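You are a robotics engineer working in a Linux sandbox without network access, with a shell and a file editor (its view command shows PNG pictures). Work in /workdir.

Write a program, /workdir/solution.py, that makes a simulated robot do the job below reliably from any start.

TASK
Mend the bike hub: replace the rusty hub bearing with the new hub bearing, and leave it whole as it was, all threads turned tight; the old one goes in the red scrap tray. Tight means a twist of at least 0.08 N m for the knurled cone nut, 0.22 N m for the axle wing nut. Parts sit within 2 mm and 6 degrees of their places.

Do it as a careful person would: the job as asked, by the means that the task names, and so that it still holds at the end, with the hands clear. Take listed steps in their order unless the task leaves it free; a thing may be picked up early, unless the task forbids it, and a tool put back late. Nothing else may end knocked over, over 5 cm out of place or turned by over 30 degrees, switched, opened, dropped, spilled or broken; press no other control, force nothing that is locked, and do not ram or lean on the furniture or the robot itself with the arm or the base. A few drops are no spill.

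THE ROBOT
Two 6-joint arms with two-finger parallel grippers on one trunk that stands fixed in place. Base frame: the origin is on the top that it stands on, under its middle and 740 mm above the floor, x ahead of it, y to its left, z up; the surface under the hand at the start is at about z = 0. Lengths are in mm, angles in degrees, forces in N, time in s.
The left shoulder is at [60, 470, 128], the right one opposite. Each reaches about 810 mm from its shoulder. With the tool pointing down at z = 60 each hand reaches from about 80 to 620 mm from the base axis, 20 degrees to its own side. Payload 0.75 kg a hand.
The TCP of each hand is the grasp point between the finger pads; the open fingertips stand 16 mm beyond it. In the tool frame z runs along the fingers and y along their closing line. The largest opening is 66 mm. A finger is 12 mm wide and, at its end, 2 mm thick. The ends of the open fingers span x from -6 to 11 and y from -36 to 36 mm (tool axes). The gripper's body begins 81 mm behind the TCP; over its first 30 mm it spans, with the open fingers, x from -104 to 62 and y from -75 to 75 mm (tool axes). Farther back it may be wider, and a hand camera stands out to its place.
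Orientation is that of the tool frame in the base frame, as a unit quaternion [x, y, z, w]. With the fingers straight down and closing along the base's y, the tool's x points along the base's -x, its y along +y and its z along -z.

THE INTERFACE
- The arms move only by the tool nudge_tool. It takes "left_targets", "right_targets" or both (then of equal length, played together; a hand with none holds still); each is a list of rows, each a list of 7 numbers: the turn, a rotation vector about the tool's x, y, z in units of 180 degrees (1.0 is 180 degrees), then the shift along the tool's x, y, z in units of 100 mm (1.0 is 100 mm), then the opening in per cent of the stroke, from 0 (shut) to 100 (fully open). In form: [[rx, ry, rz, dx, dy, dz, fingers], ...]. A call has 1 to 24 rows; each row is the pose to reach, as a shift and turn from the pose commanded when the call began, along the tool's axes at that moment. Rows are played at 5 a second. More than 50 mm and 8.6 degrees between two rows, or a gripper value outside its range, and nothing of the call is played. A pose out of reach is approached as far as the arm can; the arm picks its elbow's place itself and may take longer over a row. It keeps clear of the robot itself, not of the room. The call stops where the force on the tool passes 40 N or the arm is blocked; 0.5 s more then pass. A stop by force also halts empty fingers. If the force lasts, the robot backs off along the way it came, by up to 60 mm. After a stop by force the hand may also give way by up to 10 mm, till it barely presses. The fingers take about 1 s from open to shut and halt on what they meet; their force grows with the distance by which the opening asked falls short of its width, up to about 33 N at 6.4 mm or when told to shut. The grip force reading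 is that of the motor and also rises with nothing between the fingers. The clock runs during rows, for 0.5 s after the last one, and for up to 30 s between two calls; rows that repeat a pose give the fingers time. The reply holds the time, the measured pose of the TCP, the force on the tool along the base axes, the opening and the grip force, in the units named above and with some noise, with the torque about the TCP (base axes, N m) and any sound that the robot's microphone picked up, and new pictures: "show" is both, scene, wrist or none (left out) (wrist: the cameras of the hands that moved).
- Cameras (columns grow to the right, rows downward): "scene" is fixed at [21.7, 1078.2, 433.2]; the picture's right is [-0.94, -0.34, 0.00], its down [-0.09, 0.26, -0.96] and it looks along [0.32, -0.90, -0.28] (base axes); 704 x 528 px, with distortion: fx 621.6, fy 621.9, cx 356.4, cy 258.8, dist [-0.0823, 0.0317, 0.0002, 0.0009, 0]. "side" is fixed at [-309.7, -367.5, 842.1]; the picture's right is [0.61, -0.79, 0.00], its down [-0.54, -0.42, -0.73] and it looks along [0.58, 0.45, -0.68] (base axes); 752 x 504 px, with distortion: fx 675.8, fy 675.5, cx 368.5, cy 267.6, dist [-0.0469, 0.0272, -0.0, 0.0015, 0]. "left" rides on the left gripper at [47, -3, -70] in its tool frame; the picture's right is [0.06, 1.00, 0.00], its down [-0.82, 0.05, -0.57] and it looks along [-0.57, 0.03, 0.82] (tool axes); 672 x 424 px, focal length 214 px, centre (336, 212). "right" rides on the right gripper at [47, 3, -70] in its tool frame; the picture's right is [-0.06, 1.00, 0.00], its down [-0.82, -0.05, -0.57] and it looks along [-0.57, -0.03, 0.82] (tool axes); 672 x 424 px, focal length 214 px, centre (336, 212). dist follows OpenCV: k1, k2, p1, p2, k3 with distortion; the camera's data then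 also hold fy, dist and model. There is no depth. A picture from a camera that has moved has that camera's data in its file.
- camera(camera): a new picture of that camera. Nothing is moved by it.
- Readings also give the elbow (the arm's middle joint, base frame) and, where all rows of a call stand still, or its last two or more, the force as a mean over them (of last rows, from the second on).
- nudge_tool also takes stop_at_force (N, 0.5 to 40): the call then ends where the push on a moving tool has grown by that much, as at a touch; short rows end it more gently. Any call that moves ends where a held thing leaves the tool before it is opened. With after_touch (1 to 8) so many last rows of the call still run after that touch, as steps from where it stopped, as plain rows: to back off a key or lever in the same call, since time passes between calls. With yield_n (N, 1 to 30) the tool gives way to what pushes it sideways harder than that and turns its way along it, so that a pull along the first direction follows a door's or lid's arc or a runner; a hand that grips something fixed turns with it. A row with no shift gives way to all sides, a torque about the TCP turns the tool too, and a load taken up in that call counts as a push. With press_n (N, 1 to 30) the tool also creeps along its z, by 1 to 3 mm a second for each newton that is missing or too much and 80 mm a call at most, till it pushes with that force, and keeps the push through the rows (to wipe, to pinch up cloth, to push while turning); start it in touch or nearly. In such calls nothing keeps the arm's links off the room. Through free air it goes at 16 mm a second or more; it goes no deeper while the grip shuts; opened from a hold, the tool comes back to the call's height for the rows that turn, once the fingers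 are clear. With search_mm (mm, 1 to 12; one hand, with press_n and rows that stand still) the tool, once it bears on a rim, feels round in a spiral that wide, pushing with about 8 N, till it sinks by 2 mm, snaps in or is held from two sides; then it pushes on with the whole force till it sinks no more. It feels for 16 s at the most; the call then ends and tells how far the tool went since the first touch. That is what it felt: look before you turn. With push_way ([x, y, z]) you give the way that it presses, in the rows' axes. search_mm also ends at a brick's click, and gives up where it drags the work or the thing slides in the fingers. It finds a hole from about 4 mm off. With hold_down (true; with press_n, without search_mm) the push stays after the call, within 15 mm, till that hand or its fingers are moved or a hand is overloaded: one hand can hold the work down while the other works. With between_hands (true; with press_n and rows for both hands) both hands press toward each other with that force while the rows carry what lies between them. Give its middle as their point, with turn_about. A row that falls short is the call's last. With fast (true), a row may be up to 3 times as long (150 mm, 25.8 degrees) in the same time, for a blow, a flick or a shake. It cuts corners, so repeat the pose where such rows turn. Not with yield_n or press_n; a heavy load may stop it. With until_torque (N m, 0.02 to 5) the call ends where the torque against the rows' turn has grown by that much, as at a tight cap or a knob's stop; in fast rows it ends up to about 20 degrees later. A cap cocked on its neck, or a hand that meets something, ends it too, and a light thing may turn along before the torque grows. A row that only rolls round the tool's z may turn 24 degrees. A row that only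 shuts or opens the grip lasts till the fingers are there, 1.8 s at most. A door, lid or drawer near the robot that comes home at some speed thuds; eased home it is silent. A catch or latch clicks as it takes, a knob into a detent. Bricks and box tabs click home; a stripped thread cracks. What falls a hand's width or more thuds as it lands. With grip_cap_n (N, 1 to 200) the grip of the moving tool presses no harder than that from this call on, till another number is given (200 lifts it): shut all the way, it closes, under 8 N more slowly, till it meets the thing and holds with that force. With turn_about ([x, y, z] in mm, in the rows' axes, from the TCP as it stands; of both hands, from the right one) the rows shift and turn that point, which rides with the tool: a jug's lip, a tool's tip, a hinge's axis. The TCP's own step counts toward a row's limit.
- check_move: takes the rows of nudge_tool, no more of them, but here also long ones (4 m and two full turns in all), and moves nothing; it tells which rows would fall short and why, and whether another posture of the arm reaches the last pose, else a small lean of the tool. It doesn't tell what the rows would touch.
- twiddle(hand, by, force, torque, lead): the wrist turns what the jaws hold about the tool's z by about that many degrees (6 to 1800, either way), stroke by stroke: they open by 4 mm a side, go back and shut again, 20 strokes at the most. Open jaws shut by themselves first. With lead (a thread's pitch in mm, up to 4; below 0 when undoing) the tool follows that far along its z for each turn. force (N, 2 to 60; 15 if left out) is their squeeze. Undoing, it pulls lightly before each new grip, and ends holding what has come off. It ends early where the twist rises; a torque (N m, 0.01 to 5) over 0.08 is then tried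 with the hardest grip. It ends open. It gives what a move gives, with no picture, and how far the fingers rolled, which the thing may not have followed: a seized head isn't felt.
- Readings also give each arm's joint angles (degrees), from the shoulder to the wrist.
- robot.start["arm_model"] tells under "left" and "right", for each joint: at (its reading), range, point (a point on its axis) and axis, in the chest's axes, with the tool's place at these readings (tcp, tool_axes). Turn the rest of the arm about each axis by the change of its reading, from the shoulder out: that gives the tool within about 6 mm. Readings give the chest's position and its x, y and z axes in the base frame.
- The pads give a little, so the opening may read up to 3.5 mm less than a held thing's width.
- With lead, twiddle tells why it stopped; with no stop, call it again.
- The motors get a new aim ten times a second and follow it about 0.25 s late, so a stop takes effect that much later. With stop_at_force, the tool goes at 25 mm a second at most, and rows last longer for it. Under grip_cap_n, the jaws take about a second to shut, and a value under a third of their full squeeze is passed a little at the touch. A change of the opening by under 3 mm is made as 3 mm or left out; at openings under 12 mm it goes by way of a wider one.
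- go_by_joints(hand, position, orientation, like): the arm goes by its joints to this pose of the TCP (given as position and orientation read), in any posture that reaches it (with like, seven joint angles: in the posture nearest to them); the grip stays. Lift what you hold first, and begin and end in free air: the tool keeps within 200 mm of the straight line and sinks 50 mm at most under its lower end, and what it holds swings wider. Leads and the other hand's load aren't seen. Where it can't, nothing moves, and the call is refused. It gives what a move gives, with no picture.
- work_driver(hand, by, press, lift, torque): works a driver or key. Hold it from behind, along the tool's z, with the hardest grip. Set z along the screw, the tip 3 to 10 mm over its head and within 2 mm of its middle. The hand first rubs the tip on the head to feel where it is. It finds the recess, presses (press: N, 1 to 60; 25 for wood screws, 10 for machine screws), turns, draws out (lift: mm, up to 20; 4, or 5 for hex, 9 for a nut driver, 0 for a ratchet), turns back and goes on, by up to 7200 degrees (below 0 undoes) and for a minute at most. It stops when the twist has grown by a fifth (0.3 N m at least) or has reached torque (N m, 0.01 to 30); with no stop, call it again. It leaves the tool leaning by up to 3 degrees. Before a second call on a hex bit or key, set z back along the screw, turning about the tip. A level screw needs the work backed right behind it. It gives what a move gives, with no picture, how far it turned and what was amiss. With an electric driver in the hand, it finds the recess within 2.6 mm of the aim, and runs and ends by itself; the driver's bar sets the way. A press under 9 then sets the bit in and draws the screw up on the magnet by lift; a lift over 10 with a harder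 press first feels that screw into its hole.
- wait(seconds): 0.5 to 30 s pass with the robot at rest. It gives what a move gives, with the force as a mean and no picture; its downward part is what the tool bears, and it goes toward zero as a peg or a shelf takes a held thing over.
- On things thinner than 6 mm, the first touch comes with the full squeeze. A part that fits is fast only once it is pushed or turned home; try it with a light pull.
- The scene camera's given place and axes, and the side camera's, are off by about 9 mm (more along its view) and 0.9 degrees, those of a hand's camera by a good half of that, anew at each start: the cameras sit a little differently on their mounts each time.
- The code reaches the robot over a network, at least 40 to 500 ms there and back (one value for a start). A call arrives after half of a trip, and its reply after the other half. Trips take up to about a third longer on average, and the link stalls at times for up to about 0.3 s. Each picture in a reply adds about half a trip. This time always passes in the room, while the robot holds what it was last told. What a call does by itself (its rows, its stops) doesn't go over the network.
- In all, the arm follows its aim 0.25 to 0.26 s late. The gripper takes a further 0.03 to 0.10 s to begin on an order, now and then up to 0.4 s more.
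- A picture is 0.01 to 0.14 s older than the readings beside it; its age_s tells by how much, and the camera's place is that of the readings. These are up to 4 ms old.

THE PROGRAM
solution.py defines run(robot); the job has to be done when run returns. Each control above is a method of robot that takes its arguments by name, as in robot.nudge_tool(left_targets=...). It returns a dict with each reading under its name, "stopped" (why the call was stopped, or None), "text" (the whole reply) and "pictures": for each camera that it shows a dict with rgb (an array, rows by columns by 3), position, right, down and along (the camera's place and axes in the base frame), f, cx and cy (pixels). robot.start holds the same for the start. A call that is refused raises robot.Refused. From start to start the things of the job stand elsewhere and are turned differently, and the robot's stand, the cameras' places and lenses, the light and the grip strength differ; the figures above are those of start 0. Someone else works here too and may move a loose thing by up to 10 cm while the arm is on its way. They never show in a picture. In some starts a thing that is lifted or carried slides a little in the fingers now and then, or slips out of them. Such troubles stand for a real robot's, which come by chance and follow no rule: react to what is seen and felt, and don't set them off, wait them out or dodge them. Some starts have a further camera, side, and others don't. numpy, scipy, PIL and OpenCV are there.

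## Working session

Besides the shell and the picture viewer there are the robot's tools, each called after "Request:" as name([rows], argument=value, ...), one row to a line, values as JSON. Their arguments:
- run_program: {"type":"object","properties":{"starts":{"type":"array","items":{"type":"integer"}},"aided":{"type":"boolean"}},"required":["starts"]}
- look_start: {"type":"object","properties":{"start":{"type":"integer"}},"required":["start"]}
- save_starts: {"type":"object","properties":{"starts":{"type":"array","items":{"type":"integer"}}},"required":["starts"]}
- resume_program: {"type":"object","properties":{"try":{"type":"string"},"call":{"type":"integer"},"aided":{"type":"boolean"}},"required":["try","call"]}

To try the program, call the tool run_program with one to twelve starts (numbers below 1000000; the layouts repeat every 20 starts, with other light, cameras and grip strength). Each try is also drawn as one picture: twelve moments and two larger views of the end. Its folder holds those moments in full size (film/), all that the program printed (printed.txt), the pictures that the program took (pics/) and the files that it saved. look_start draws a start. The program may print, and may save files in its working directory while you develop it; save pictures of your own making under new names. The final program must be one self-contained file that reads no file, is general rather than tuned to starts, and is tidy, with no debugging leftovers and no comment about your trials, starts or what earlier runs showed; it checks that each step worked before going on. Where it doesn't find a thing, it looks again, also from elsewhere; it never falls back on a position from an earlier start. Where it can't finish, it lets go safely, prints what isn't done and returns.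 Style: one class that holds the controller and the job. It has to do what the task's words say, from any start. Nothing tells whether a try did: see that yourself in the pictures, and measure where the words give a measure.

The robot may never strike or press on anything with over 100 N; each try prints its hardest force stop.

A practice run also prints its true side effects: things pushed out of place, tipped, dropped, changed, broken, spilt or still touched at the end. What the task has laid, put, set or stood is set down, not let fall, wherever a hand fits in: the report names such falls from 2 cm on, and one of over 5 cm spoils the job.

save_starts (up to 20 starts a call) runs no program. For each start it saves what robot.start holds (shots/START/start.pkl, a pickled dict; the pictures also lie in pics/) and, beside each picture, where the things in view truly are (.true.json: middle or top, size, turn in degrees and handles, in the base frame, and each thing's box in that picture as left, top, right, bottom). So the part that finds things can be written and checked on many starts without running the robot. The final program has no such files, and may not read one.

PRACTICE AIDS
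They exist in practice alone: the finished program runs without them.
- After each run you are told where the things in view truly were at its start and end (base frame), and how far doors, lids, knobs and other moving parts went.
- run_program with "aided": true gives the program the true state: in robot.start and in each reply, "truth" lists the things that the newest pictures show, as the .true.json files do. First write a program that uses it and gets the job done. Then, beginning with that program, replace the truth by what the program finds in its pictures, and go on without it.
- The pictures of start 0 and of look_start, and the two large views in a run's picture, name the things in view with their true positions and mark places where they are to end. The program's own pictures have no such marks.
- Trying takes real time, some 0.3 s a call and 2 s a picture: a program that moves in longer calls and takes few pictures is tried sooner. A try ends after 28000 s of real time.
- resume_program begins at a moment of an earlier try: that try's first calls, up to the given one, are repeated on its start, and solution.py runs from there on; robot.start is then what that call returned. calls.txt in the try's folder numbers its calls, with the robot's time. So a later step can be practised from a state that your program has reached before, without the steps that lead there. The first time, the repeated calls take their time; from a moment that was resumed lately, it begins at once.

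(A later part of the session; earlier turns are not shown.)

```bash
cd /workdir; sed -n 520,1000p dev/job.py
```

```text
    @property
    def gap(self):
        return self.reply["left_finger_gap"]

    @property
    def axle(self):
        return self.state[HUB][:2]

    @property
    def held_height(self):
        return (self.tool @ self.grasp)[2, 3]

    # ------------------------------------------------------------ motion

    def resync(self):
        self.order, self.aimed, self.bias = self.joints.copy(), self.joints.copy(), np.zeros(6)

    def play(self, orders, opening=None, free=True, **options):
        """Plays joint orders as rows. In free air, learns each joint's offset and dead band on the way."""
        self.opening = self.opening if opening is None else opening
        fine = [self.order]
        for order in orders:
            step = step_of(inverse(self.chain(fine[-1])[0]) @ self.chain(order)[0])
            rolls = np.abs(order - fine[-1])[:5].max() < 1e-6
            count = int(max(np.linalg.norm(step[:3]) / 44, np.abs(order - fine[-1])[5] / 23 if rolls
                            else np.linalg.norm(step[3:]) / 8)) + 1
            fine += list(np.linspace(fine[-1], order, count + 1)[1:])
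        for first in range(1, len(fine), 24):
            piece, expected, way = fine[first:first + 24], self.joints, np.zeros(6)
            steps = [step_of(inverse(self.chain(self.order)[0]) @ self.chain(order)[0]) for order in piece]
            rows = [[*(step[3:] / 180), *(step[:3] / 100), self.opening / 66 * 100] for step in steps]
            self.reply = self.robot.nudge_tool(left_targets=rows, **options)
            self.joints, self.order = self.read_joints(), piece[-1]
            if self.reply["stopped"] or "short" in self.reply["text"]:
                self.resync()
                return False
        if free:
            for order in piece:
                dragged = np.clip(expected, order - self.bias - self.slack, order - self.bias + self.slack)
                expected, way = dragged, np.where(np.abs(dragged - expected) > 0.01, np.sign(dragged - expected), way)
            lag = np.clip(expected - self.joints, -0.7, 0.7)
            self.bias = np.clip(self.bias + 0.9 * lag, -2, 2)
            self.slack = np.clip(self.slack + 0.06 * lag * way, SLACK / 2, SLACK * 2)
        return True

    def line(self, target, start, pace=30.0):
        """Joint angles along the straight way from a posture to a pose."""
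        first = self.tool_at(start)
        way = miss_of(first, target)
        count = int(max(np.linalg.norm(way[:3]) / pace, np.linalg.norm(way[3:]) / 6)) + 1
        path = [start]
        for step in np.outer(np.arange(1, count + 1) / count, way):
            path.append(self.solve(pose(first[:3, 3] + step[:3], rot(np.radians(step[3:])) @ first[:3, :3]), path[-1]))
            if path[-1] is None:
                raise RuntimeError("a pose is out of reach")
        return path[1:]

    def follow(self, path, **options):
        """Plays a path, leading each joint by its dead band."""
        ways = np.clip(np.diff([self.aimed] + path, axis=0) / 0.03, -1, 1)
        self.aimed = path[-1]
        orders = [joints + self.bias + self.slack * way for joints, way in zip(path, ways)]
        return self.play(orders + orders[-1:], **options)

    def go(self, target, pace=30.0, **options):
        return self.follow(self.line(target, self.aimed, pace), **options)

    def rise(self, by, pace=15.0, **options):
        self.aimed = self.joints.copy()
        return self.go(raised(self.tool, by), pace, **options)

    def cruise_height(self):
        """The height of the tool at which it and its load pass over the hub."""
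        return CRUISE_HEIGHT + max(18, np.linalg.norm(self.grasp[:3, 3]) if self.held else 0)

    def climb(self, joints, height):
        """Joint angles straight up from a posture to a height, or as far toward it as the arm reaches."""
        path, frame = [joints], self.tool_at(joints)
        rise = height - frame[2, 3]
        for by in np.linspace(0, rise, int(rise / 30) + 2)[1:] if rise > 4 else ():
            joints = self.solve(raised(frame, by), path[-1])
            if joints is None:
                break
            path.append(joints)
        return path

    def travel(self, target, opening=None):
        """Goes up, across and down to a pose."""
        end, high = self.reach(target), self.cruise_height()
        if end is None:
            raise RuntimeError("a pose is out of reach")
        up, down = self.climb(self.joints, high), self.climb(end, high)
        dense = [self.chain(joints)[0] for joints in np.linspace(up[-1], down[-1], 9)]
        steps = np.array([miss_of(*pair) for pair in zip(dense, dense[1:])]) / [36, 36, 36, 7.5, 7.5, 7.5]
        count = int(8 * np.linalg.norm(steps.reshape(-1, 3), axis=1).max()) + 1
        across = [self.climb(joints, high)[-1] for joints in np.linspace(up[-1], down[-1], count + 1)[1:-1]]
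        self.aimed = self.joints.copy()
        if not self.follow(up[1:] + across + down[::-1], opening=opening):
            raise RuntimeError("the arm was stopped on its way")

    def look_down_on(self, place, side=0.0, height=250.0):
        """A view of a place on the table, from as nearly above it as the arm reaches; else None."""
        heading = self.outward(place) + side
        for tilt, back in ((0, 0), (15, 85), (25, 150), (35, 220)):
            above = pose(polar(-back, heading, height) + [*place, 0], hand_turn(heading, tilt))
            if self.reach(above) is not None:
                self.travel(above, None if self.held else 66)
                return self.look()
        return None

    def settle(self, target, within=1.0, height=1.0, tries=6):
        """Creeps onto a pose in single steps, each time with the fewest joints that will do."""
        scale = np.array([within, within, height, 0.8, 0.8, 1.5])
        for attempt in range(tries + 1):
            miss = miss_of(self.tool, target) / scale
            self.aimed = self.joints.copy()
            if max(np.hypot(*miss[:2]), *np.abs(miss[2:])) < 1 + 0.12 * attempt:
                return True
            if attempt == tries:
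                return False
            slopes, choices = self.jacobian(self.joints) / scale[:, None], []
            lead = self.order - self.bias - self.joints
            for chosen in lattice(*[(0, 1)] * 6)[1:]:
                change = np.linalg.lstsq(slopes * chosen, miss, rcond=None)[0] * chosen
                reverses = change * lead < np.abs(change) * self.slack / 2
                doubt = slopes * chosen * np.where(reverses, 0.05 + 0.2 * self.slack, 0.05)
                choices.append((((slopes @ change - miss) ** 2).sum() + (doubt ** 2).sum(), change))
            change = min(choices, key=lambda choice: choice[0])[1]
            eased = np.clip(lead, -0.7 * self.slack, 0.7 * self.slack)
            self.play([self.joints + self.bias + np.where(change != 0, change + self.slack * np.sign(change), eased)])

    def fingers(self, opening):
        self.play([self.order], opening, free=False)

    def let_go(self, opening):
        """Takes the push off and opens the fingers."""
        self.aimed = self.joints.copy()
        self.follow([self.joints], opening=opening, free=False)
        if self.gap < opening - 4:
            self.fingers(opening)
        self.held = None

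    def roll(self, angle, rise=0.0, pace=22.5, **options):
        count = max(int(np.ceil(abs(angle) / pace)), 1)
        change = np.linalg.solve(self.jacobian(self.joints), [0, 0, rise, 0, 0, 0]) * (np.arange(6) < 5)
        self.aimed = self.aimed + change + [0, 0, 0, 0, 0, angle]
        orders = [self.order + [0, 0, 0, 0, 0, angle * (k + 1) / count] for k in range(count)]
        if rise:
            orders = orders[:count // 2] + [order + change for order in [self.order, *orders][count // 2:]]
        return self.play(orders, free=False, **options)

    def clear_right_hand(self):
        hand = self.read_pose("right")
        way = hand[:3, :3].T @ (RIGHT_HAND_REST - hand[:3, 3])
        if np.linalg.norm(way) > 60:
            shifts = np.linspace(0, way, min(int(np.linalg.norm(way) / 40) + 2, 25))[1:]
            self.robot.nudge_tool(right_targets=[[0, 0, 0, *(shift / 100), 100] for shift in shifts])

    # ------------------------------------------------------------ seeing

    def look(self):
        self.play([self.order], free=False, show="wrist")
        kept = np.exp(-np.abs((self.joints - self.filtered_at) / [20, 20, 20, 20, 20, 90]).sum())
        fade = np.ones(len(SPREAD))
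        fade[LOCAL] = kept
        self.state, self.cover = self.state * fade, self.cover * np.outer(fade, fade)
        self.cover[LOCAL, LOCAL] += np.diag(SPREAD[LOCAL] ** 2) * (1.05 - kept ** 2)
        self.filtered_at = self.joints
        return self.last_view()

    def last_view(self):
        """The newest picture, with the pixels that the fingers leave clear."""
        view = make_view(self.reply["pictures"]["left"], self.joints, self.gap)
        covered = np.zeros(view.soft.shape[:2], np.uint8)
        corners = np.array([(8, 1.3, 16), (7.5, 0, 16), (-1.9, 0, 16), (-27, 7, -55), (-27, 40, -55), (19, 27, -40), (17, 5, -40)])
        for side in (-1, 1):
            points = apply(inverse(self.mount()), (corners + [0, view.gap / 2, 0]) * [1, side, 1])
            cv2.fillConvexPoly(covered, cv2.convexHull(np.clip(project(view, points), -5e3, 5e3).astype(np.int32)), 1)
        covered[[0, -1]] = covered[:, [0, -1]] = 1
        view.clear = cv2.dilate(covered, np.ones((7, 7), np.uint8)) == 0
        return view

    def outline(self, view, shape, screens=()):
        """A function from a frame in the camera's to the edges of a shape there that nothing hides."""
        def edges(frame):
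            points, sides = shape_edges(shape, inverse(frame)[:3, 3])
            shown = sample(view, view.clear, apply(frame, points))
            for screen, screen_frame in screens:
                back = inverse(screen_frame)
                shown &= ~hidden(screen, apply(back @ frame, points), back[:3, 3], 1.0)
            return points[shown], sides[shown]
        return edges

    def calibrate(self, view, outline, placed, guess=None, spans=(5, 3, 2)):
        """Updates the filter from a model whose frame in the camera's is placed(state)."""
        frame = placed(self.state)
        slopes = np.stack([step_of(inverse(frame) @ placed(self.state + d)) * 1e3 for d in np.eye(len(SPREAD)) * 1e-3], 1)
        cover = slopes @ self.cover @ slopes.T
        step, gained, share = fit_edges(view, outline, frame, cover, guess, spans)
        self.note("calibrate", step, share)
        if share < 0.6:
            return False
        gain = self.cover @ slopes.T @ np.linalg.inv(cover)
        self.state = self.state + gain @ step
        self.cover = self.cover - gain @ (cover - np.linalg.inv(gained + np.linalg.inv(cover))) @ gain.T
        return True

    def see_fingers(self, view, reach=0):
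        edges = finger_edges(view.gap)
        shifts = lattice(around(reach, 1), around(reach, 1), around(reach, 1.5))
        guess = best_placing(view, lambda frame: edges, [inverse(self.mount())], shifts)
        return self.calibrate(view, lambda frame: edges, lambda state: inverse(self.mount(state)), guess)

    def hub_frame(self, state=None):
        x, y, turn = (self.state if state is None else state)[HUB]
        return upright(x, y, 0, turn)

    def hub_shape(self, without=None):
        shape = list(STAND)
        for name, height in self.stack.items():
            if name != without and not (name in ("old", "new") and "shell" in self.stack):
                known = name in self.turns and name == list(self.stack)[-1]
                shape += moved(PARTS[name].shape if known else PARTS[name].plain,
                               self.turns[name] - self.state[HUB][2] if known else 0, height)
        return shape

    def see_hub(self, view, reach=0, guess=None):
        def placed(state):
            return self.in_camera(view, self.hub_frame(state), state)
        screens = [(PARTS[self.held].shape, inverse(self.mount()) @ self.grasp)] if self.held else []
        outline, frame = self.outline(view, self.hub_shape(), screens), placed(self.state)
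        if reach:
            shifts = lattice(around(reach, 1), around(reach, 1), [0]) @ frame[:3, :3].T
            guess = best_placing(view, outline, [frame], shifts)
        return self.calibrate(view, outline, placed, guess)

    def painted(self, view, name, frame):
        """The share of the part's top that has its colour, of what is in sight."""
        colour, radius, height = PARTS[name].paint
        points = apply(frame, polar(radius, np.arange(0, 360, 15), height))
        return sample(view, view.colours[colour] | view.colours["glare"], points).sum() / max(sample(view, view.clear, points).sum(), 6)

    def match(self, view, name, frame, shifts, spread, screens=()):
        """Seeks a part near a frame of the room, in any turn. Returns its frame and how well it fits."""
        outline, seen = self.outline(view, PARTS[name].shape, screens), self.in_camera(view, frame)
        shifts = shifts @ seen[:3, :3].T
        for span, step in PARTS[name].turn_steps or [(0, 1)]:
            seen = best_placing(view, outline, [seen @ upright(0, 0, 0, turn) for turn in around(span / 2, step)], shifts)
            shifts = np.zeros((1, 3))
        spread = np.array([*spread, 3 if PARTS[name].turn_steps else 0.01])
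        step, _, share = fit_edges(view, outline, seen, np.diag(spread ** 2))
        seen = seen @ nudge(step)
        frame = inverse(self.in_camera(view)) @ seen
        self.note("match", name, frame[:3, 3], turn_of(frame), step, share, self.painted(view, name, seen))
        return upright(*frame[:3, 3], turn_of(frame)), share * (self.painted(view, name, seen) > 0.4)

    def see_loose(self, view, name, reach=4):
        """Checks that a part lies where it is believed to, and refines that place."""
        shifts = lattice(around(reach, 0.8), around(reach, 0.8), [0])
        frame, share = self.match(view, name, self.loose[name], shifts, (2, 2, 1, 0.3, 0.3))
        if share > 0.6:
            self.loose[name] = frame
        return share > 0.6

    def see_on_axle(self, view, name, low, high):
        """Checks that a part is the top one on the axle, between two heights, and notes its height and turn."""
        shifts = lattice(around(1, 1), around(1, 1), around((high - low) / 2, 1))
        frame, share = self.match(view, name, upright(*self.axle, (low + high) / 2, self.turns.get(name, 0)), shifts,
                                  (1, 1, 2, 0.3, 0.3), [(STAND[-4:], self.in_camera(view, self.hub_frame()))])
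        if share > 0.55:
            self.turns[name] = turn_of(frame)
            return frame[2, 3]
        return None

    def see_held(self, view, name):
        """Measures how the part sits in the fingers."""
        camera = self.mount()
        outline, frame = self.outline(view, PARTS[name].shape), inverse(camera) @ self.first_grasp
        spin_spread = 3 if PARTS[name].turn_steps else 0.01
        step, _, share = fit_edges(view, outline, frame, np.diag(np.square([1, 1, 0.8, 1, 1, spin_spread])))
        self.note("held", name, (camera @ frame @ nudge(step))[:3, 3], step, share, self.gap)
        if share < 0.7 or np.linalg.norm(step[:3]) > 1.5:
            pad = pose((2, 0, 12))
            frames = [inverse(camera) @ pad @ nudge([0, 0, 0, 0, lean, 0]) @ inverse(pad) @ self.first_grasp for lean in around(24, 4)]
            slid = best_placing(view, outline, frames, lattice(around(8, 0.8), [0], around(8, 0.8)) @ camera[:3, :3])
            further, _, better = fit_edges(view, outline, slid, np.diag(np.square([1.5, 1.5, 1.5, 3, 3, spin_spread])))
            self.note("held wide", (camera @ slid @ nudge(further))[:3, 3], step_of(inverse(frame) @ slid @ nudge(further)), better)
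            if better > share + 0.03:
                frame, step, share = slid, further, better
                self.first_grasp = camera @ frame @ nudge(step)
        if share > 0.5:
            self.grasp = camera @ frame @ nudge(step)
        return share > 0.5

    # ------------------------------------------------------------ finding

    def gold_spots(self, view):
        """Where the cone nut may be: gold patches of its size, with table round them."""
        count, _, stats, centres = cv2.connectedComponentsWithStats(
            cv2.morphologyEx((view.colours["gold"] & view.clear).astype(np.uint8), cv2.MORPH_CLOSE, np.ones((9, 9))))
        camera, spots = inverse(self.in_camera(view)), []
        for (_, _, wide, tall, area), centre in zip(stats[1:], centres[1:]):
            ray = camera[:3, :3] @ [*((centre - view.centre) / view.f), 1]
            depth = (PARTS["cone"].seat + 8 - camera[2, 3]) / min(ray[2], -1e-3)
            spot = camera[:3, 3] + ray * depth
            ground = self.in_camera(view, upright(*spot[:2]))
            table = sample(view, view.colours["table"], apply(ground, polar(90, np.arange(0, 360, 10), 0))).mean()
            if 25 < max(wide, tall) * depth / view.f < 75 and table > 0.3:
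                spots.append((area * table, spot[:2]))
        return [spot for _, spot in sorted(spots, key=lambda found: -found[0])]

    def lock_on_hub(self, view, spot):
        """Finds the nuts and the stand's plate apart, as the camera's lean is still unknown, and then the whole."""
        frame, kept = self.in_camera(view, upright(*spot)), self.state.copy()
        flat = frame[:3, :3].T
        nuts = [body for name in ("cone", "spacer", "wing") for body in moved(PARTS[name].plain, 0, PARTS[name].seat)]
        gold = self.outline(view, CONE_PAINT, [(nuts[1:], frame)])
        top = best_placing(view, self.outline(view, nuts), [frame], flat_grid(18, 1) @ flat, ("gold", gold))
        screens = [(self.hub_shape()[len(STAND):], top)]
        blue = self.outline(view, PLATE_PAINT, screens)
        plate = best_placing(view, self.outline(view, STAND[:6], screens), [top @ upright(turn=turn) for turn in around(90, 5)],
                             flat_grid(20, 1.6) @ flat, ("blue", blue))
        for colour, points in (("gold", apply(top, gold(frame)[0])), ("blue", apply(plate, blue(plate)[0]))):
            if sample(view, view.colours[colour], points).sum() < max(8, 0.6 * len(points)):
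                return False
        lean = np.cross(UP, unit(apply(inverse(plate) @ top, UP * 140)))
        foot = inverse(self.in_camera(view)) @ plate
        self.state[HUB] = *foot[:2, 3], turn_of(foot)
        if not self.see_hub(view, guess=plate @ pose(turn=rot(lean))):
            self.state = kept
        return self.state is not kept

    def find_hub(self):
        for place in SURVEY_PLACES:
            view = self.look_down_on(place, height=330)
            if view:
                self.see_fingers(view)
                if any(self.lock_on_hub(view, spot) for spot in self.gold_spots(view)[:4]):
                    return view
        raise RuntimeError("the hub was not found")

    def spot_part(self, view, name):
        """Seeks a part on the whole table in one view."""
        colour, radius, height = PARTS[name].paint
        camera, angles = self.in_camera(view), np.arange(0, 360, 30)
        places = np.c_[lattice(around(300, 3), around(300, 3)) + self.tool_at(view.joints)[:2, 3], np.zeros(201 ** 2)]
        mask = view.colours[colour] | view.colours["glare"] * (colour != "blue")
        painted = sample(view, mask, apply(camera, places[:, None] + polar(radius, angles, height))).mean(1)
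        places, painted = places[painted > 0.5], painted[painted > 0.5]
        outside = polar(PARTS[name].radius + 9, angles, height / 2)
        score = painted + sample(view, view.colours["table"], apply(camera, places[:, None] + outside)).mean(1)
        score[(np.abs(apply(inverse(self.hub_frame()), places)[:, :2]) < STAND[0]["outline"][0] + 6).all(1)] = 0
        for other in [frame[:2, 3] for key, frame in self.loose.items() if key != name]:
            score[np.linalg.norm(places[:, :2] - other, axis=1) < 12] = 0
        found = []
        while len(found) < 4 and len(score) and score.max() > 1.2:
            place, colour_score = places[score.argmax()], score.max()
            score[np.linalg.norm(places - place, axis=1) < 18] = 0
            frame, share = self.match(view, name, pose(place), lattice(around(5, 1), around(5, 1), [0]), (2, 2, 0.5, 0.3, 0.3))
            self.note("spot", place, colour_score, share)
            found.append((frame, (colour_score + share) / 3))
        return max(found, key=lambda match: match[1], default=(None, 0))

    def seek_part(self, name, near):
        """Looks for a part from above, first round the place where it was last known."""
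        self.loose.pop(name, None)
        for place, side in [(near, 0), (near, 120), (near, -120)] + [(place, 0) for place in SURVEY_PLACES]:
            view = self.look_down_on(place, side)
            frame, share = self.spot_part(view, name) if view else (None, 0)
            if share > 0.7:
                self.loose[name] = frame
                return
        raise RuntimeError(f"the {PARTS[name].label} was not found")

    def spot_tray(self, views):
        """Finds the tray as the red oblong of the right size."""
        points = np.dstack([MAP_CELLS, np.full(MAP_SIZE[:2], TRAY.rim - 3)])
        red, table = (np.any([sample(view, view.colours[colour], apply(self.in_camera(view), points)) for view in views], 0)
                      for colour in ("red", "table"))
        labels, count = ndimage.label(ndimage.binary_opening(red & ~table, iterations=2))
        for label in range(1, count + 1):
            centre, sides, turn = cv2.minAreaRect(MAP_CELLS[labels == label].astype(np.float32))
            self.note("tray", centre, sides, turn)
            if np.abs(np.sort(sides)[::-1] - TRAY.half * 2).max() < 22:
                self.tray = upright(*centre, 0, turn + 90 * (sides[0] < sides[1]))
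                return True
        return False

    # ------------------------------------------------------------ room to move

    def map_heights(self, views):
        """Whatever lies in front of bare table or tray in some view is free; the rest may be taken."""
        self.heights = np.full(MAP_SIZE[:2], MAP_STEP[2] * MAP_SIZE[2])
        for view in views:
            bare = ndimage.binary_closing(view.colours["table"] | view.colours["red"], iterations=2)
            for height in np.arange(MAP_SIZE[2]) * MAP_STEP[2]:
                open_cells = self.heights > height
                points = np.c_[MAP_CELLS[open_cells], np.full(open_cells.sum(), height)]
                self.heights[open_cells] = np.where(sample(view, bare, apply(self.in_camera(view), points)), height, self.heights[open_cells])
        self.heights[np.linalg.norm(MAP_CELLS - self.axle, axis=2) < 72] = 0
        for frame in self.loose.values():
            self.heights[np.linalg.norm(MAP_CELLS - frame[:2, 3], axis=2) < 26] = 0
        self.heights = ndimage.grey_opening(self.heights, (4, 4))

    def room_map(self, without=()):
        """The distance from each cell of space to the nearest thing."""
        heights = self.heights.astype(float)
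        posts = TRUNK + [(frame[:2, 3], PARTS[name].radius, PARTS[name].height)
                         for name, frame in self.loose.items() if name not in without]
        cells = np.dstack([MAP_CELLS, np.zeros(MAP_SIZE[:2])])
        if "hub" not in without:
            posts += [(self.axle, 5, AXLE_TIP)] + [(self.axle, PARTS[name].radius, height + PARTS[name].height)
                                                   for name, height in self.stack.items()]
            for body in STAND[:2]:
                inside = (np.abs(apply(inverse(self.hub_frame()), cells)[..., :2]) < body["outline"][0] + 1).all(2)
                heights = np.maximum(heights, inside * (body["high"] + 4))
        if self.tray is not None:
            inset = (TRAY.half - np.abs(apply(inverse(self.tray), cells)[..., :2])).min(2)
            heights = np.maximum(heights, ((inset > -3) & ((inset < 8) | ("tray" not in without))) * TRAY.rim)
        for place, radius, top in posts:
            heights = np.maximum(heights, (np.linalg.norm(MAP_CELLS - place, axis=2) < radius + 1) * top)
        return ndimage.distance_transform_edt(heights[..., None] <= np.arange(MAP_SIZE[2]) * MAP_STEP[2], MAP_STEP)

    @staticmethod
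    def room_at(rooms, points):
        return ndimage.map_coordinates(rooms, ((points - MAP_START) / MAP_STEP).T, order=1, mode="nearest") - 2

    def roomiest(self, targets, opening, rooms):
        """Of some poses, the reachable one that leaves the hand most room and is least awkward; and that room."""
        points = hand_points(opening)
        room = np.array([self.room_at(rooms, apply(target, points)).min() for target in targets])
        awkward = [0.25 * tilt_of(target) + (0.02 + 0.04 * bool(self.failures)) * abs(wrap(turn_of(target) - self.outward(target[:3, 3]) - 100 * self.failures)) for target in targets]
        for index in np.argsort(awkward - np.minimum(room, 20) - np.minimum(room, 8)):
            target = targets[index]
            joints = self.reach(target)
            if joints is None or abs(joints[5]) > ROLL_END + 5 or joints[4] < 28:
                continue
            if self.solve(raised(target, 70), joints) is not None:
                return target, room[index]
        return None, -1

    def grip_pose(self, name, frame, heading, tilt=0.0):
        turn = hand_turn(heading, tilt)
        pad = turn @ (0 if PARTS[name].pitch else 2, 0, 12 + min(PARTS[name].tip, 0) * 0.8)
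        lowest = min((turn @ (x, 0, 16))[2] for x in (-2, 8))
        return pose(frame[:3, 3] + (-pad[0], -pad[1], PARTS[name].tip - lowest), turn)

    def choose_grip(self, name, frame, tilts, without):
        first, step = PARTS[name].grips
        targets = [self.grip_pose(name, frame, turn_of(frame) + first + heading, tilt)
                   for heading in np.arange(0, 360, step) for tilt in tilts]
        target, room = self.roomiest(targets, PARTS[name].opening, self.room_map(without))
        if target is None:
            raise RuntimeError(f"the {PARTS[name].label} is out of reach")
        self.note("grip", name, turn_of(target), tilt_of(target), room)
        return turn_of(target) - turn_of(frame) * (step > 15), tilt_of(target)

    def holding_poses(self, place, turns):
        """The tool's poses that hold the part upright at a place, in these turns."""
        return [upright(*place, turn) @ inverse(self.grasp) for turn in turns]

    def choose_spot(self):
        """The tool's pose that sets the held part on a free spot of the table."""
        rooms, radius = self.room_map(), PARTS[self.held].radius
        spots = np.c_[lattice(around(320, 16), around(320, 16)) + self.axle, np.zeros(41 ** 2)]
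        room = self.room_at(rooms, spots) - radius
        score = (np.minimum(room, 50) - 0.2 * np.maximum(np.linalg.norm(spots[:, :2] - self.axle, axis=1), 150)
                 - 0.1 * np.maximum(np.linalg.norm(spots[:, :2] - self.pivots[0][:2], axis=1), 480))
        if "new" in self.loose:
            score += 0.3 * np.minimum(np.linalg.norm(spots - self.loose["new"][:3, 3], axis=1), 130)
        for index in [index for index in np.argsort(-score) if room[index] > 15][:150]:
            passage = np.linspace((*self.axle, CRUISE_HEIGHT), spots[index] + UP * CRUISE_HEIGHT, 12)[4:]
            if self.room_at(rooms, passage).min() > 20:
                target, clear = self.roomiest(self.holding_poses(spots[index], range(0, 360, 30)), PARTS[self.held].opening, rooms)
                if clear > 18:
                    return target
        raise RuntimeError("there is no free spot on the table")

    # ------------------------------------------------------------ handling
```

```bash
cd /workdir; sed -n 1000,1451p dev/job.py
```

```text
    def gripped(self, name):
        return abs(self.gap - PARTS[name].width) < 4

    def grip(self, name, frame):
        """Shuts the fingers on a part that stands at `frame`."""
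        self.fingers(0)
        if not self.gripped(name):
            raise RuntimeError(f"the fingers missed the {PARTS[name].label}")
        self.note_grasp(frame)

    def note_grasp(self, frame):
        self.first_grasp = self.grasp = inverse(self.tool) @ frame
        self.grasp[1, 3] = 0

    def check_grip(self):
        if not self.gripped(self.held):
            raise RuntimeError(f"the {PARTS[self.held].label} slipped out")

    def check_load(self):
        """Looks, and makes sure that the part is still in the fingers."""
        view = self.look()
        self.check_grip()
        if not self.see_held(view, self.held):
            raise RuntimeError(f"the {PARTS[self.held].label} is not held as it should be")
        return view

    def pick_up(self, name):
        """Takes a part from the table, wherever it lies by now."""
        if name not in self.loose:
            self.seek_part(name, self.tool[:2, 3])
        for _ in range(2):
            heading, tilt = self.choose_grip(name, self.loose[name], (0, 15, 28, 38, 48), [name])

            def target():
                return self.grip_pose(name, self.loose[name], heading + turn_of(self.loose[name]) * (PARTS[name].grips[1] > 15), tilt)
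            self.travel(raised(target(), 35), PARTS[name].opening)
            if self.see_loose(self.look(), name, 9):
                self.go(raised(target(), 5), 10)
                self.settle(raised(target(), 4), 1.5, 2, 2)
                if self.see_loose(self.look(), name):
                    break
            self.seek_part(name, self.loose[name][:2, 3])
        else:
            raise RuntimeError(f"the {PARTS[name].label} could not be approached")
        self.settle(target(), 1.2, 0.8)
        self.grip(name, self.loose[name])
        self.held = name
        del self.loose[name]
        self.rise(30, 10)
        self.check_load()

    def set_down(self, target):
        """Lowers the held part till it stands, lets go and looks at where it is."""
        name = self.held
        target = raised(target, max((target @ self.grasp)[2, 3] + 2 - apply(target, hand_points(self.gap))[:, 2].min(), 0))
        self.go(raised(target, 8), 15)
        self.settle(raised(target, 6), 2.5, 3, 2)
        self.go(raised(target, -3.5), 4, free=False)
        self.check_grip()
        if self.tool[2, 3] > target[2, 3] + 6:
            raise RuntimeError(f"the {PARTS[name].label} met something on its way down")
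        frame = self.tool @ self.grasp
        self.note("set down", name, frame[:3, 3], self.reply["left_wrist_force"])
        self.loose[name] = upright(*frame[:3, 3], turn_of(frame))
        self.let_go(PARTS[name].opening)
        self.rise(35)
        return self.look()

    def park(self):
        name, target = self.held, self.choose_spot()
        place = target @ self.grasp
        self.travel(raised(target, 40))
        self.check_load()
        if not self.see_loose(self.set_down(place @ inverse(self.grasp)), name, 6):
            self.seek_part(name, place[:2, 3])

    def find_tray(self):
        known = [] if self.tray is None else [self.tray[:2, 3] + offset for offset in ((0, 0), (-20, 90), (60, 0))]
        for place in known + list(SURVEY_PLACES[::-1]):
            view = self.look_down_on(place)
            if view and self.spot_tray([view]):
                return
        raise RuntimeError("the scrap tray was not found")

    def scrap(self):
        """Lays the held bearing in the tray."""
        self.find_tray()
        places = apply(self.tray, lattice((0, -25, 25), (0,), (TRAY.floor,)))
        targets = [target for place in places for target in self.holding_poses(place, range(0, 360, 15))]
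        target, room = self.roomiest(targets, 40, self.room_map(["tray"]))
        if target is None:
            raise RuntimeError("the scrap tray is out of reach")
        self.note("scrap", target[:3, 3], turn_of(target), room)
        place = target @ self.grasp
        self.travel(raised(target, 45))
        view = self.check_load()
        floor = apply(self.in_camera(view, place), polar(26, np.arange(0, 360, 15), 0))
        if sample(view, view.colours["table"], floor).mean() > 0.1 or not sample(view, view.colours["red"], floor).any():
            raise RuntimeError("the scrap tray has moved")
        self.see_loose(self.set_down(place @ inverse(self.grasp)), "old", 6)

    # ------------------------------------------------------------ at the axle

    def on_axle(self, name):
        return upright(*self.axle, self.stack[name], self.turns.get(name, 0))

    def close_in(self, name, way):
        """Brings the open fingers round the top part; for a nut, with the wrist set for a stroke this way."""
        this = PARTS[name]
        if this.pitch:
            heading, tilt = self.outward(self.axle) - way * (ROLL_END - 2 if this.grips[1] == 15 else 70), 0
        else:
            heading, tilt = self.choose_grip(name, self.on_axle(name), (38,) if name in ("old", "new") else (0,), ["hub"])
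            heading += turn_of(self.on_axle(name)) * (this.grips[1] > 15)

        def target():
            fitting = wrap(self.turns.get(name, 0) + this.grips[0] - heading, this.grips[1]) if this.grips[1] > 15 else 0
            return self.grip_pose(name, self.on_axle(name), heading + fitting, tilt)
        self.travel(raised(target(), 30), this.opening)
        view = self.look()
        if self.see_on_axle(view, name, self.stack[name], self.stack[name]) is None:
            raise RuntimeError(f"the {this.label} is not on the axle as expected")
        self.see_hub(view)
        if abs(wrap(turn_of(target()) - turn_of(self.tool))) > 20:
            self.travel(raised(target(), 30))
        self.go(raised(target(), 3), 10)
        self.settle(raised(target(), 2), 1.5, 2, 2)
        self.see_hub(self.look())
        self.settle(target(), *((0.8, 0.9) if this.pitch else (1.3, 1.2)))

    def regrip(self, name, back):
        """Opens, rolls back and shuts on the nut again at its present height."""
        self.fingers(PARTS[name].opening)
        self.roll(back)
        self.settle(self.grip_pose(name, self.on_axle(name), turn_of(self.tool)), 1.0, 0.9, 4)
        self.grip(name, self.on_axle(name))

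    def pulls_free(self, name):
        """Pulls lightly at the gripped nut and tells whether it comes along; if not, the hand goes back."""
        start, height = self.tool, self.held_height
        self.aimed = self.joints.copy()
        for by in (3, 6, 9):
            self.go(raised(start, by), 1.5, free=False)
            self.note("pull", by, self.tool[2, 3] - start[2, 3], self.reply["left_wrist_force"], self.gap)
            if not self.gripped(name) or self.tool[2, 3] < start[2, 3] + by - 3.8:
                break
        else:
            if self.see_held(self.look(), name) and self.held_height > height + 4.5:
                return True
        if self.gripped(name):
            self.go(start, 3, free=False)
        return False

    def unscrew(self, name):
        this = PARTS[name]
        self.tight.discard(name)
        for _ in range(int(11 * 360 / this.stroke)):
            angle = min(this.stroke, ROLL_END - self.joints[5])
            rise = min(this.pitch * angle / 360, this.entry + 0.5 - self.stack[name])
            self.roll(angle, rise)
            self.stack[name] += rise
            self.note("undo", self.stack[name], self.tool[:3, 3] - [*self.axle, 0], self.joints[5], self.reply["left_moment"][2], self.reply["left_wrist_force"], self.gap)
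            self.turns[name] = turn_of(self.tool @ self.grasp)
            self.note_grasp(self.on_axle(name))
            if self.stack[name] > this.entry - 0.3 * this.pitch and self.pulls_free(name):
                return
            self.regrip(name, -this.stroke)
        raise RuntimeError(f"the {this.label} does not come off")

    def take_off(self, name):
        """Takes the top part off the axle."""
        this = PARTS[name]
        self.close_in(name, +1)
        self.grip(name, self.on_axle(name))
        if this.pitch:
            self.unscrew(name)
        self.held = name
        del self.stack[name]
        self.draw_off()

    def draw_off(self):
        """Draws the held part up the axle and off."""
        name = self.held
        self.aimed = self.joints.copy()
        lifted = upright(*self.axle, AXLE_TIP + 25, turn_of(self.tool @ self.grasp))
        clear = pose(lifted[:3, 3] - self.tool[:3, :3] @ self.grasp[:3, 3], self.tool[:3, :3])
        if not self.go(clear, 5 if name in ("old", "new") else 8, free=False):
            raise RuntimeError(f"the {PARTS[name].label} did not come off the axle")
        self.note("lifted", self.held_height, self.reply["left_wrist_force"], self.gap)
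        self.see_hub(self.check_load())

    def over_axle(self, height, turn):
        """The tool's pose that holds the part on the axle's line; a nut is held with the tool upright."""
        target = self.holding_poses((*self.axle, height), [turn])[0]
        if PARTS[self.held].pitch:
            level = hand_turn(self.outward(self.axle) + ROLL_END - 2)
            return pose((*self.axle, height) - level @ self.grasp[:3, 3], level)
        return target

    @property
    def off_axle(self):
        return (self.tool @ self.grasp)[:2, 3] - self.axle

    def aim(self, height, turn):
        """Brings the held part to a height on the axle's line, checked by sight."""
        self.go(self.over_axle(height + 2, turn), 8)
        self.settle(self.over_axle(height + 2, turn), 1.5, 2.5, 2)
        self.see_hub(self.check_load())
        self.settle(self.over_axle(height, turn), 0.7, 2, 4)
        self.note("aimed", self.off_axle, self.held_height, tilt_of(self.tool @ self.grasp))

    def feel_down(self, height, turn, patience=7):
        """Lowers the held part to a height in short steps, steering it back to the axle's line each time.

        If it is blocked though centred, it feels round in a spiral, as long as its patience lasts.
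        """
        blocked, tries = False, self.failures
        for _ in range(10 + 2 * patience):
            before = self.held_height
            aside = polar(0.9 * np.sqrt(tries), 137.5 * tries, 0)
            steer = aside + (aside - [*self.off_axle, 0]) * (1.0 if blocked else 0.2)
            self.aimed = self.joints.copy()
            self.go(pose(steer) @ self.over_axle(before - 3.5, turn + 4 * np.sin(2 * tries)), 4, free=False)
            self.note("feel", self.off_axle, self.held_height, self.reply["left_wrist_force"], self.gap, tries)
            self.check_grip()
            if self.held_height < height:
                return True
            was_blocked, blocked = blocked, before - self.held_height < 0.8
            tries += blocked and was_blocked and np.linalg.norm(self.off_axle - aside[:2]) < 0.8
            if tries > self.failures + patience:
                break
        return False

    def lower(self, height, turn, pace=4.0):
        """Lowers the held part along the axle toward a height."""
        self.go(self.over_axle(height, turn), pace, free=False)
        self.note("lower", height, self.off_axle, self.held_height, self.reply["left_wrist_force"], self.gap)
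        self.check_grip()

    def enter(self, turn):
        """Brings the held part onto the axle, past each shoulder that could catch it."""
        this = PARTS[self.held]
        self.travel(self.over_axle(AXLE_TIP + 24, turn))
        self.see_hub(self.check_load())
        for shoulder in this.shoulders:
            self.aim(shoulder + 3, turn)
            if shoulder - 4 < this.entry:
                self.feel_down(this.entry - 1, turn, 0)
            elif not self.feel_down(shoulder - 4, turn):
                raise RuntimeError(f"the {this.label} does not go on")

    def choose_turn(self):
        name = self.held
        turns = self.turns["shell"] + np.arange(0, 360, 120) if name in ("shell", "sprocket") else np.arange(0, 360, 15)
        target, _ = self.roomiest(self.holding_poses((*self.axle, max(PARTS[name].seat, 100)), turns),
                                  PARTS[name].opening, self.room_map(["hub"]))
        if target is None:
            raise RuntimeError("the axle is out of reach")
        return turn_of(target @ self.grasp)

    def slide_on(self):
        """Slides the held part down the axle; the shell drives the bearing home before it."""
        name, this, turn = self.held, PARTS[self.held], self.choose_turn()
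        rest = this.rest
        self.enter(turn)
        if name == "shell":
            self.lower(rest + 4, turn, 6)
            for push in range(6, 27, 4):
                before = self.held_height
                self.lower(rest - push, turn)
                if self.held_height < rest + 2 and before - self.held_height < 1:
                    break
        else:
            self.lower(rest - 4, turn, 5)
        height = self.held_height
        if height > rest + 3.5:
            raise RuntimeError(f"the {this.label} does not go all the way down")
        self.stack[name], self.turns[name] = rest, turn
        if name == "shell":
            self.stack["new"] = PARTS["new"].seat
        self.let_go(this.opening)

    def start_thread(self):
        """Sets the held nut on its thread and turns it till it is fast."""
        name, this = self.held, PARTS[self.held]
        self.enter(0)
        if self.held_height > this.entry + 2.5:
            raise RuntimeError(f"the {this.label} does not go on")
        angle = self.joints[5] + ROLL_END
        self.roll(-angle, -this.pitch * angle / 360, until_torque=0.25)
        self.note("started", (self.tool @ self.grasp)[:3, 3] - [*self.axle, 0], self.joints[5], self.reply["left_moment"][2], self.reply["left_wrist_force"], self.reply["stopped"])
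        if self.pulls_free(name):
            raise RuntimeError(f"the thread of the {this.label} did not take")
        self.stack[name], self.turns[name] = this.entry - this.pitch * angle / 360, turn_of(self.tool @ self.grasp)
        self.held = None
        self.regrip(name, this.stroke)

    def twist(self):
        """The twist on the nut, less the wrist's own friction."""
        return self.reply["left_moment"][2] - self.idle_twist

    def wrench(self, name):
        """Turns on in small steps; tells whether the nut resists with the twist asked for."""
        twists = []
        while self.joints[5] > -ROLL_END - 6 and len(twists) < 36:
            self.roll(-2.5)
            twists.append(self.twist())
            self.note("wrench", self.joints[5], self.order[5] - self.joints[5], twists[-1], self.tool[:3, 3] - [*self.axle, 0], self.gap)
            if len(twists) > 1 and min(twists[-2:]) > PARTS[name].twist:
                return True
            if len(twists) > 7 and max(twists[-6:]) < 0.06:
                return False
        return len(twists) == 36 and np.median(twists[-20:]) > 0.65 * PARTS[name].twist

    def screw_down(self, name):
        """Runs the gripped nut down its thread, slowly over the last turn, and tightens it."""
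        this, idle = PARTS[name], []
        for _ in range(int(14 * 360 / this.stroke)):
            start = self.joints[5]
            angle = min(this.stroke, start + ROLL_END)
            near = self.stack[name] - this.pitch * angle / 360 < this.seat + 0.5 * this.pitch
            ran = self.roll(-angle, -this.pitch * angle / 360, 4 if near else 22.5, until_torque=0.1 if near else 0.25)
            self.stack[name] = max(self.stack[name] + this.pitch * (self.joints[5] - start) / 360, this.seat)
            self.note("screw", self.stack[name], self.tool[:3, 3] - [*self.axle, 0], self.joints[5], self.reply["left_moment"][2], self.reply["left_wrist_force"], self.gap, ran)
            if ran and not near:
                idle.append(self.reply["left_moment"][2])
                self.idle_twist = np.clip(np.median(idle), 0.03, 0.15)
            centred = np.linalg.norm(self.tool[:2, 3] - self.axle) < 4
            if centred and (not ran or self.twist() > 0.12) and self.wrench(name):
                self.let_go(this.opening)
                return
            back = (ROLL_END + 3 - self.joints[5]) // this.grips[1] * this.grips[1]
            self.regrip(name, min(back, this.stroke))
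        raise RuntimeError(f"the {this.label} does not get tight")

    def check_seat(self, name):
        """Backs off and makes sure that the part sits where it should."""
        rest = PARTS[name].rest
        self.rise(35)
        view = self.look()
        self.see_hub(view)
        height = self.see_on_axle(view, name, rest - 2, rest + 14)
        self.note("seat", name, height)
        if height is None or height > rest + 3:
            raise RuntimeError(f"the {PARTS[name].label} is not in its place")
        self.stack[name] = rest

    # ------------------------------------------------------------ the job

    def look_at_hub(self, side, tilt, back, height):
        heading = self.outward(self.axle) + side
        self.travel(pose(polar(-back, heading, height) + [*self.axle, 0], hand_turn(heading, tilt)), 66)
        return self.look()

    def survey(self):
        """Finds the hub, calibrates the arm round it and maps the table."""
        self.see_fingers(self.last_view(), 15)
        self.clear_right_hand()
        views, seen = [self.find_hub()], 0
        for side, tilt, back, height in ((100, 0, 0, 300), (70, 25, 55, 205), (0, 25, 55, 200), (-70, 25, 55, 200), (-110, 0, 0, 300)):
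            views.append(self.look_at_hub(side, tilt, back, height))
            self.see_fingers(views[-1])
            seen += self.see_hub(views[-1], 14)
        if seen < 3:
            raise RuntimeError("the hub could not be measured")
        self.spot_tray(views)
        frame, share = max((self.spot_part(view, "new") for view in views), key=lambda match: match[1])
        if share > 0.7:
            self.loose["new"] = frame
        else:
            self.seek_part("new", self.axle)
        self.map_heights(views)

    def remove(self, name):
        if name in self.stack:
            self.take_off(name)
        elif not self.held:
            self.pick_up(name)
        if name == "old":
            self.scrap()
        else:
            self.park()

    def install(self, name):
        this = PARTS[name]
        if name in self.stack and self.stack[name] > max(this.entry, this.rest) + 3:
            self.take_off(name)
        if name not in self.stack:
            if not self.held:
                self.pick_up(name)
            if this.pitch:
                self.start_thread()
            else:
                self.slide_on()
        elif this.pitch:
            self.close_in(name, -1)
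            self.grip(name, self.on_axle(name))
        if this.pitch:
            self.screw_down(name)
        self.check_seat(name)

    def locate(self, name):
        """Finds a lost part, on the axle or on the table."""
        self.stack.pop(name, None)
        self.loose.pop(name, None)
        near = self.tool[:2, 3]
        for side in (0, 70):
            view = self.look_at_hub(side, 25, 55, 215)
            self.see_hub(view, 4)
            height = self.see_on_axle(view, name, PARTS[name].seat, AXLE_TIP)
            if height is not None:
                self.stack[name] = max(height, PARTS[name].seat)
                return
        self.seek_part(name, near)

    def recover(self, name):
        """After a failed step: gets the hand clear and finds out where the part is."""
        if self.held and self.gripped(name):
            threaded = np.linalg.norm(self.off_axle) < 10 and self.held_height < AXLE_TIP + 5
            if not threaded:
                self.rise(30)
                return
            if not PARTS[name].pitch or self.pulls_free(name):
                self.draw_off()
                return
        self.let_go(max(PARTS[name].opening, self.gap))
        self.rise(40)
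        self.locate(name)

    def attempt(self, step, name):
        for self.failures in range(8):
            try:
                if self.failures and name:
                    self.recover(name)
                return step(name) if name else step()
            except (RuntimeError, self.robot.Refused) as trouble:
                self.note("TROUBLE", name, trouble)
                if self.failures == 7:
                    raise

    def mend(self):
        if not hasattr(self, "steps"):
            self.steps = [("survey", None)] + [("remove", name) for name in OVER_BEARING[::-1] + ["old"]] + [("install", name) for name in ["new"] + OVER_BEARING]
        while self.steps:
            self.attempt(getattr(self, self.steps[0][0]), self.steps[0][1])
            self.steps.pop(0)
        self.rise(70)


def run(robot):
    HubMender(robot).mend()
```

```bash
cd /workdir/runs; for s in 14 6 11 2 19 3; do echo "=== $s"; grep "TROUBLE\|MARK" 032_start$s/notes.txt | cut -c1-150; done
```

```text
=== 14
[12] MARK remove wing 12 t 27.20 wall 23 cpu 3
[99] MARK remove spacer 99 t 185.70 wall 155 cpu 4
[115] MARK remove cone 115 t 212.50 wall 180 cpu 5
[171] MARK remove sprocket 171 t 325.90 wall 271 cpu 6
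[180] TROUBLE sprocket the arm was stopped on its way
[188] MARK remove sprocket 188 t 360.20 wall 301 cpu 7
[196] TROUBLE sprocket the sprocket could not be approached
[204] MARK remove sprocket 204 t 402.60 wall 331 cpu 9
[216] TROUBLE sprocket the sprocket could not be approached
[224] MARK remove sprocket 224 t 451.50 wall 364 cpu 11
[232] TROUBLE sprocket the sprocket could not be approached
[240] MARK remove sprocket 240 t 487.80 wall 389 cpu 13
[248] TROUBLE sprocket the sprocket could not be approached
[256] MARK remove sprocket 256 t 520.70 wall 412 cpu 14
[266] TROUBLE sprocket the sprocket could not be approached
[274] MARK remove sprocket 274 t 565.60 wall 441 cpu 16
[286] TROUBLE sprocket the sprocket could not be approached
[294] MARK remove sprocket 294 t 614.60 wall 472 cpu 18
[302] TROUBLE sprocket the sprocket could not be approached
=== 6
[13] MARK remove wing 13 t 27.70 wall 24 cpu 2
[106] MARK remove spacer 106 t 176.60 wall 150 cpu 4
[124] MARK remove cone 124 t 204.60 wall 176 cpu 5
[184] MARK remove sprocket 184 t 318.90 wall 267 cpu 5
[199] MARK remove shell 199 t 343.50 wall 292 cpu 6
[216] MARK remove old 216 t 371.10 wall 319 cpu 7
[223] TROUBLE old the rusty bearing did not come off the axle
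[227] MARK remove old 227 t 391.00 wall 334 cpu 8
[235] TROUBLE old the rusty bearing did not come off the axle
[239] MARK remove old 239 t 414.50 wall 351 cpu 8
[246] TROUBLE old a pose is out of reach
[246] TROUBLE old a pose is out of reach
[246] TROUBLE old a pose is out of reach
[246] TROUBLE old a pose is out of reach
[246] TROUBLE old a pose is out of reach
[246] TROUBLE old a pose is out of reach
=== 11
[12] MARK remove wing 12 t 28.30 wall 24 cpu 2
[100] MARK remove spacer 100 t 204.70 wall 171 cpu 4
[116] MARK remove cone 116 t 237.40 wall 199 cpu 4
[165] MARK remove sprocket 165 t 353.50 wall 293 cpu 5
[180] MARK remove shell 180 t 382.60 wall 322 cpu 6
[195] MARK remove old 195 t 413.30 wall 350 cpu 7
[213] MARK install new 213 t 453.90 wall 390 cpu 8
[232] MARK install shell 232 t 487.70 wall 418 cpu 9
[240] TROUBLE shell the hub shell could not be approached
[240] TROUBLE shell 100.15151515151514 is not a number from 0 to 100
[240] TROUBLE shell 100.15151515151514 is not a number from 0 to 100
[240] TROUBLE shell 100.15151515151514 is not a number from 0 to 100
[240] TROUBLE shell 100.15151515151514 is not a number from 0 to 100
[240] TROUBLE shell 100.15151515151514 is not a number from 0 to 100
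[240] TROUBLE shell 100.15151515151514 is not a number from 0 to 100
[240] TROUBLE shell 100.15151515151514 is not a number from 0 to 100
=== 2
[12] MARK remove wing 12 t 26.50 wall 23 cpu 3
[111] MARK remove spacer 111 t 195.60 wall 165 cpu 4
[126] MARK remove cone 126 t 220.30 wall 189 cpu 5
[179] MARK remove sprocket 179 t 333.20 wall 282 cpu 6
[188] TROUBLE sprocket the arm was stopped on its way
[189] MARK remove sprocket 189 t 353.20 wall 304 cpu 6
[196] MARK remove shell 196 t 366.80 wall 317 cpu 7
[207] TROUBLE shell the arm was stopped on its way
[207] TROUBLE shell a pose is out of reach
[207] TROUBLE shell a pose is out of reach
[207] TROUBLE shell a pose is out of reach
[207] TROUBLE shell a pose is out of reach
[207] TROUBLE shell a pose is out of reach
[207] TROUBLE shell a pose is out of reach
[207] TROUBLE shell a pose is out of reach
=== 19
[13] MARK remove wing 13 t 29.10 wall 24 cpu 2
[102] MARK remove spacer 102 t 180.90 wall 155 cpu 4
[118] MARK remove cone 118 t 205.70 wall 178 cpu 5
[162] TROUBLE cone the arm was stopped on its way
[187] TROUBLE cone the cone nut was not found
[188] TROUBLE cone a pose is out of reach
[189] TROUBLE cone a pose is out of reach
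[190] TROUBLE cone a pose is out of reach
[191] TROUBLE cone a pose is out of reach
[192] TROUBLE cone a pose is out of reach
[193] TROUBLE cone a pose is out of reach
=== 3
[12] MARK remove wing 12 t 24.50 wall 21 cpu 2
[91] MARK remove spacer 91 t 159.80 wall 139 cpu 4
[107] MARK remove cone 107 t 184.50 wall 161 cpu 4
[153] MARK remove sprocket 153 t 279.70 wall 242 cpu 5
[169] MARK remove shell 169 t 304.90 wall 267 cpu 6
[186] MARK remove old 186 t 330.90 wall 293 cpu 7
[193] TROUBLE old the rusty bearing did not come off the axle
[197] MARK remove old 197 t 349.50 wall 307 cpu 8
[207] TROUBLE old the rusty bearing did not come off the axle
[208] TROUBLE old the rusty bearing did not come off the axle
[209] TROUBLE old the rusty bearing did not come off the axle
[210] TROUBLE old the rusty bearing did not come off the axle
[214] MARK remove old 214 t 381.80 wall 336 cpu 8
[232] MARK install new 232 t 416.40 wall 369 cpu 10
[245] TROUBLE new the fingers missed the new bearing
[253] MARK install new 253 t 447.60 wall 389 cpu 11
[266] TROUBLE new the fingers missed the new bearing
[274] MARK install new 274 t 482.90 wall 411 cpu 11
[300] MARK install shell 300 t 517.40 wall 441 cpu 12
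[326] MARK install sprocket 326 t 556.20 wall 483 cpu 13
[354] MARK install cone 354 t 592.60 wall 522 cpu 15
[421] MARK install spacer 421 t 725.70 wall 637 cpu 16
[440] MARK install wing 440 t 759.60 wall 665 cpu 17
```

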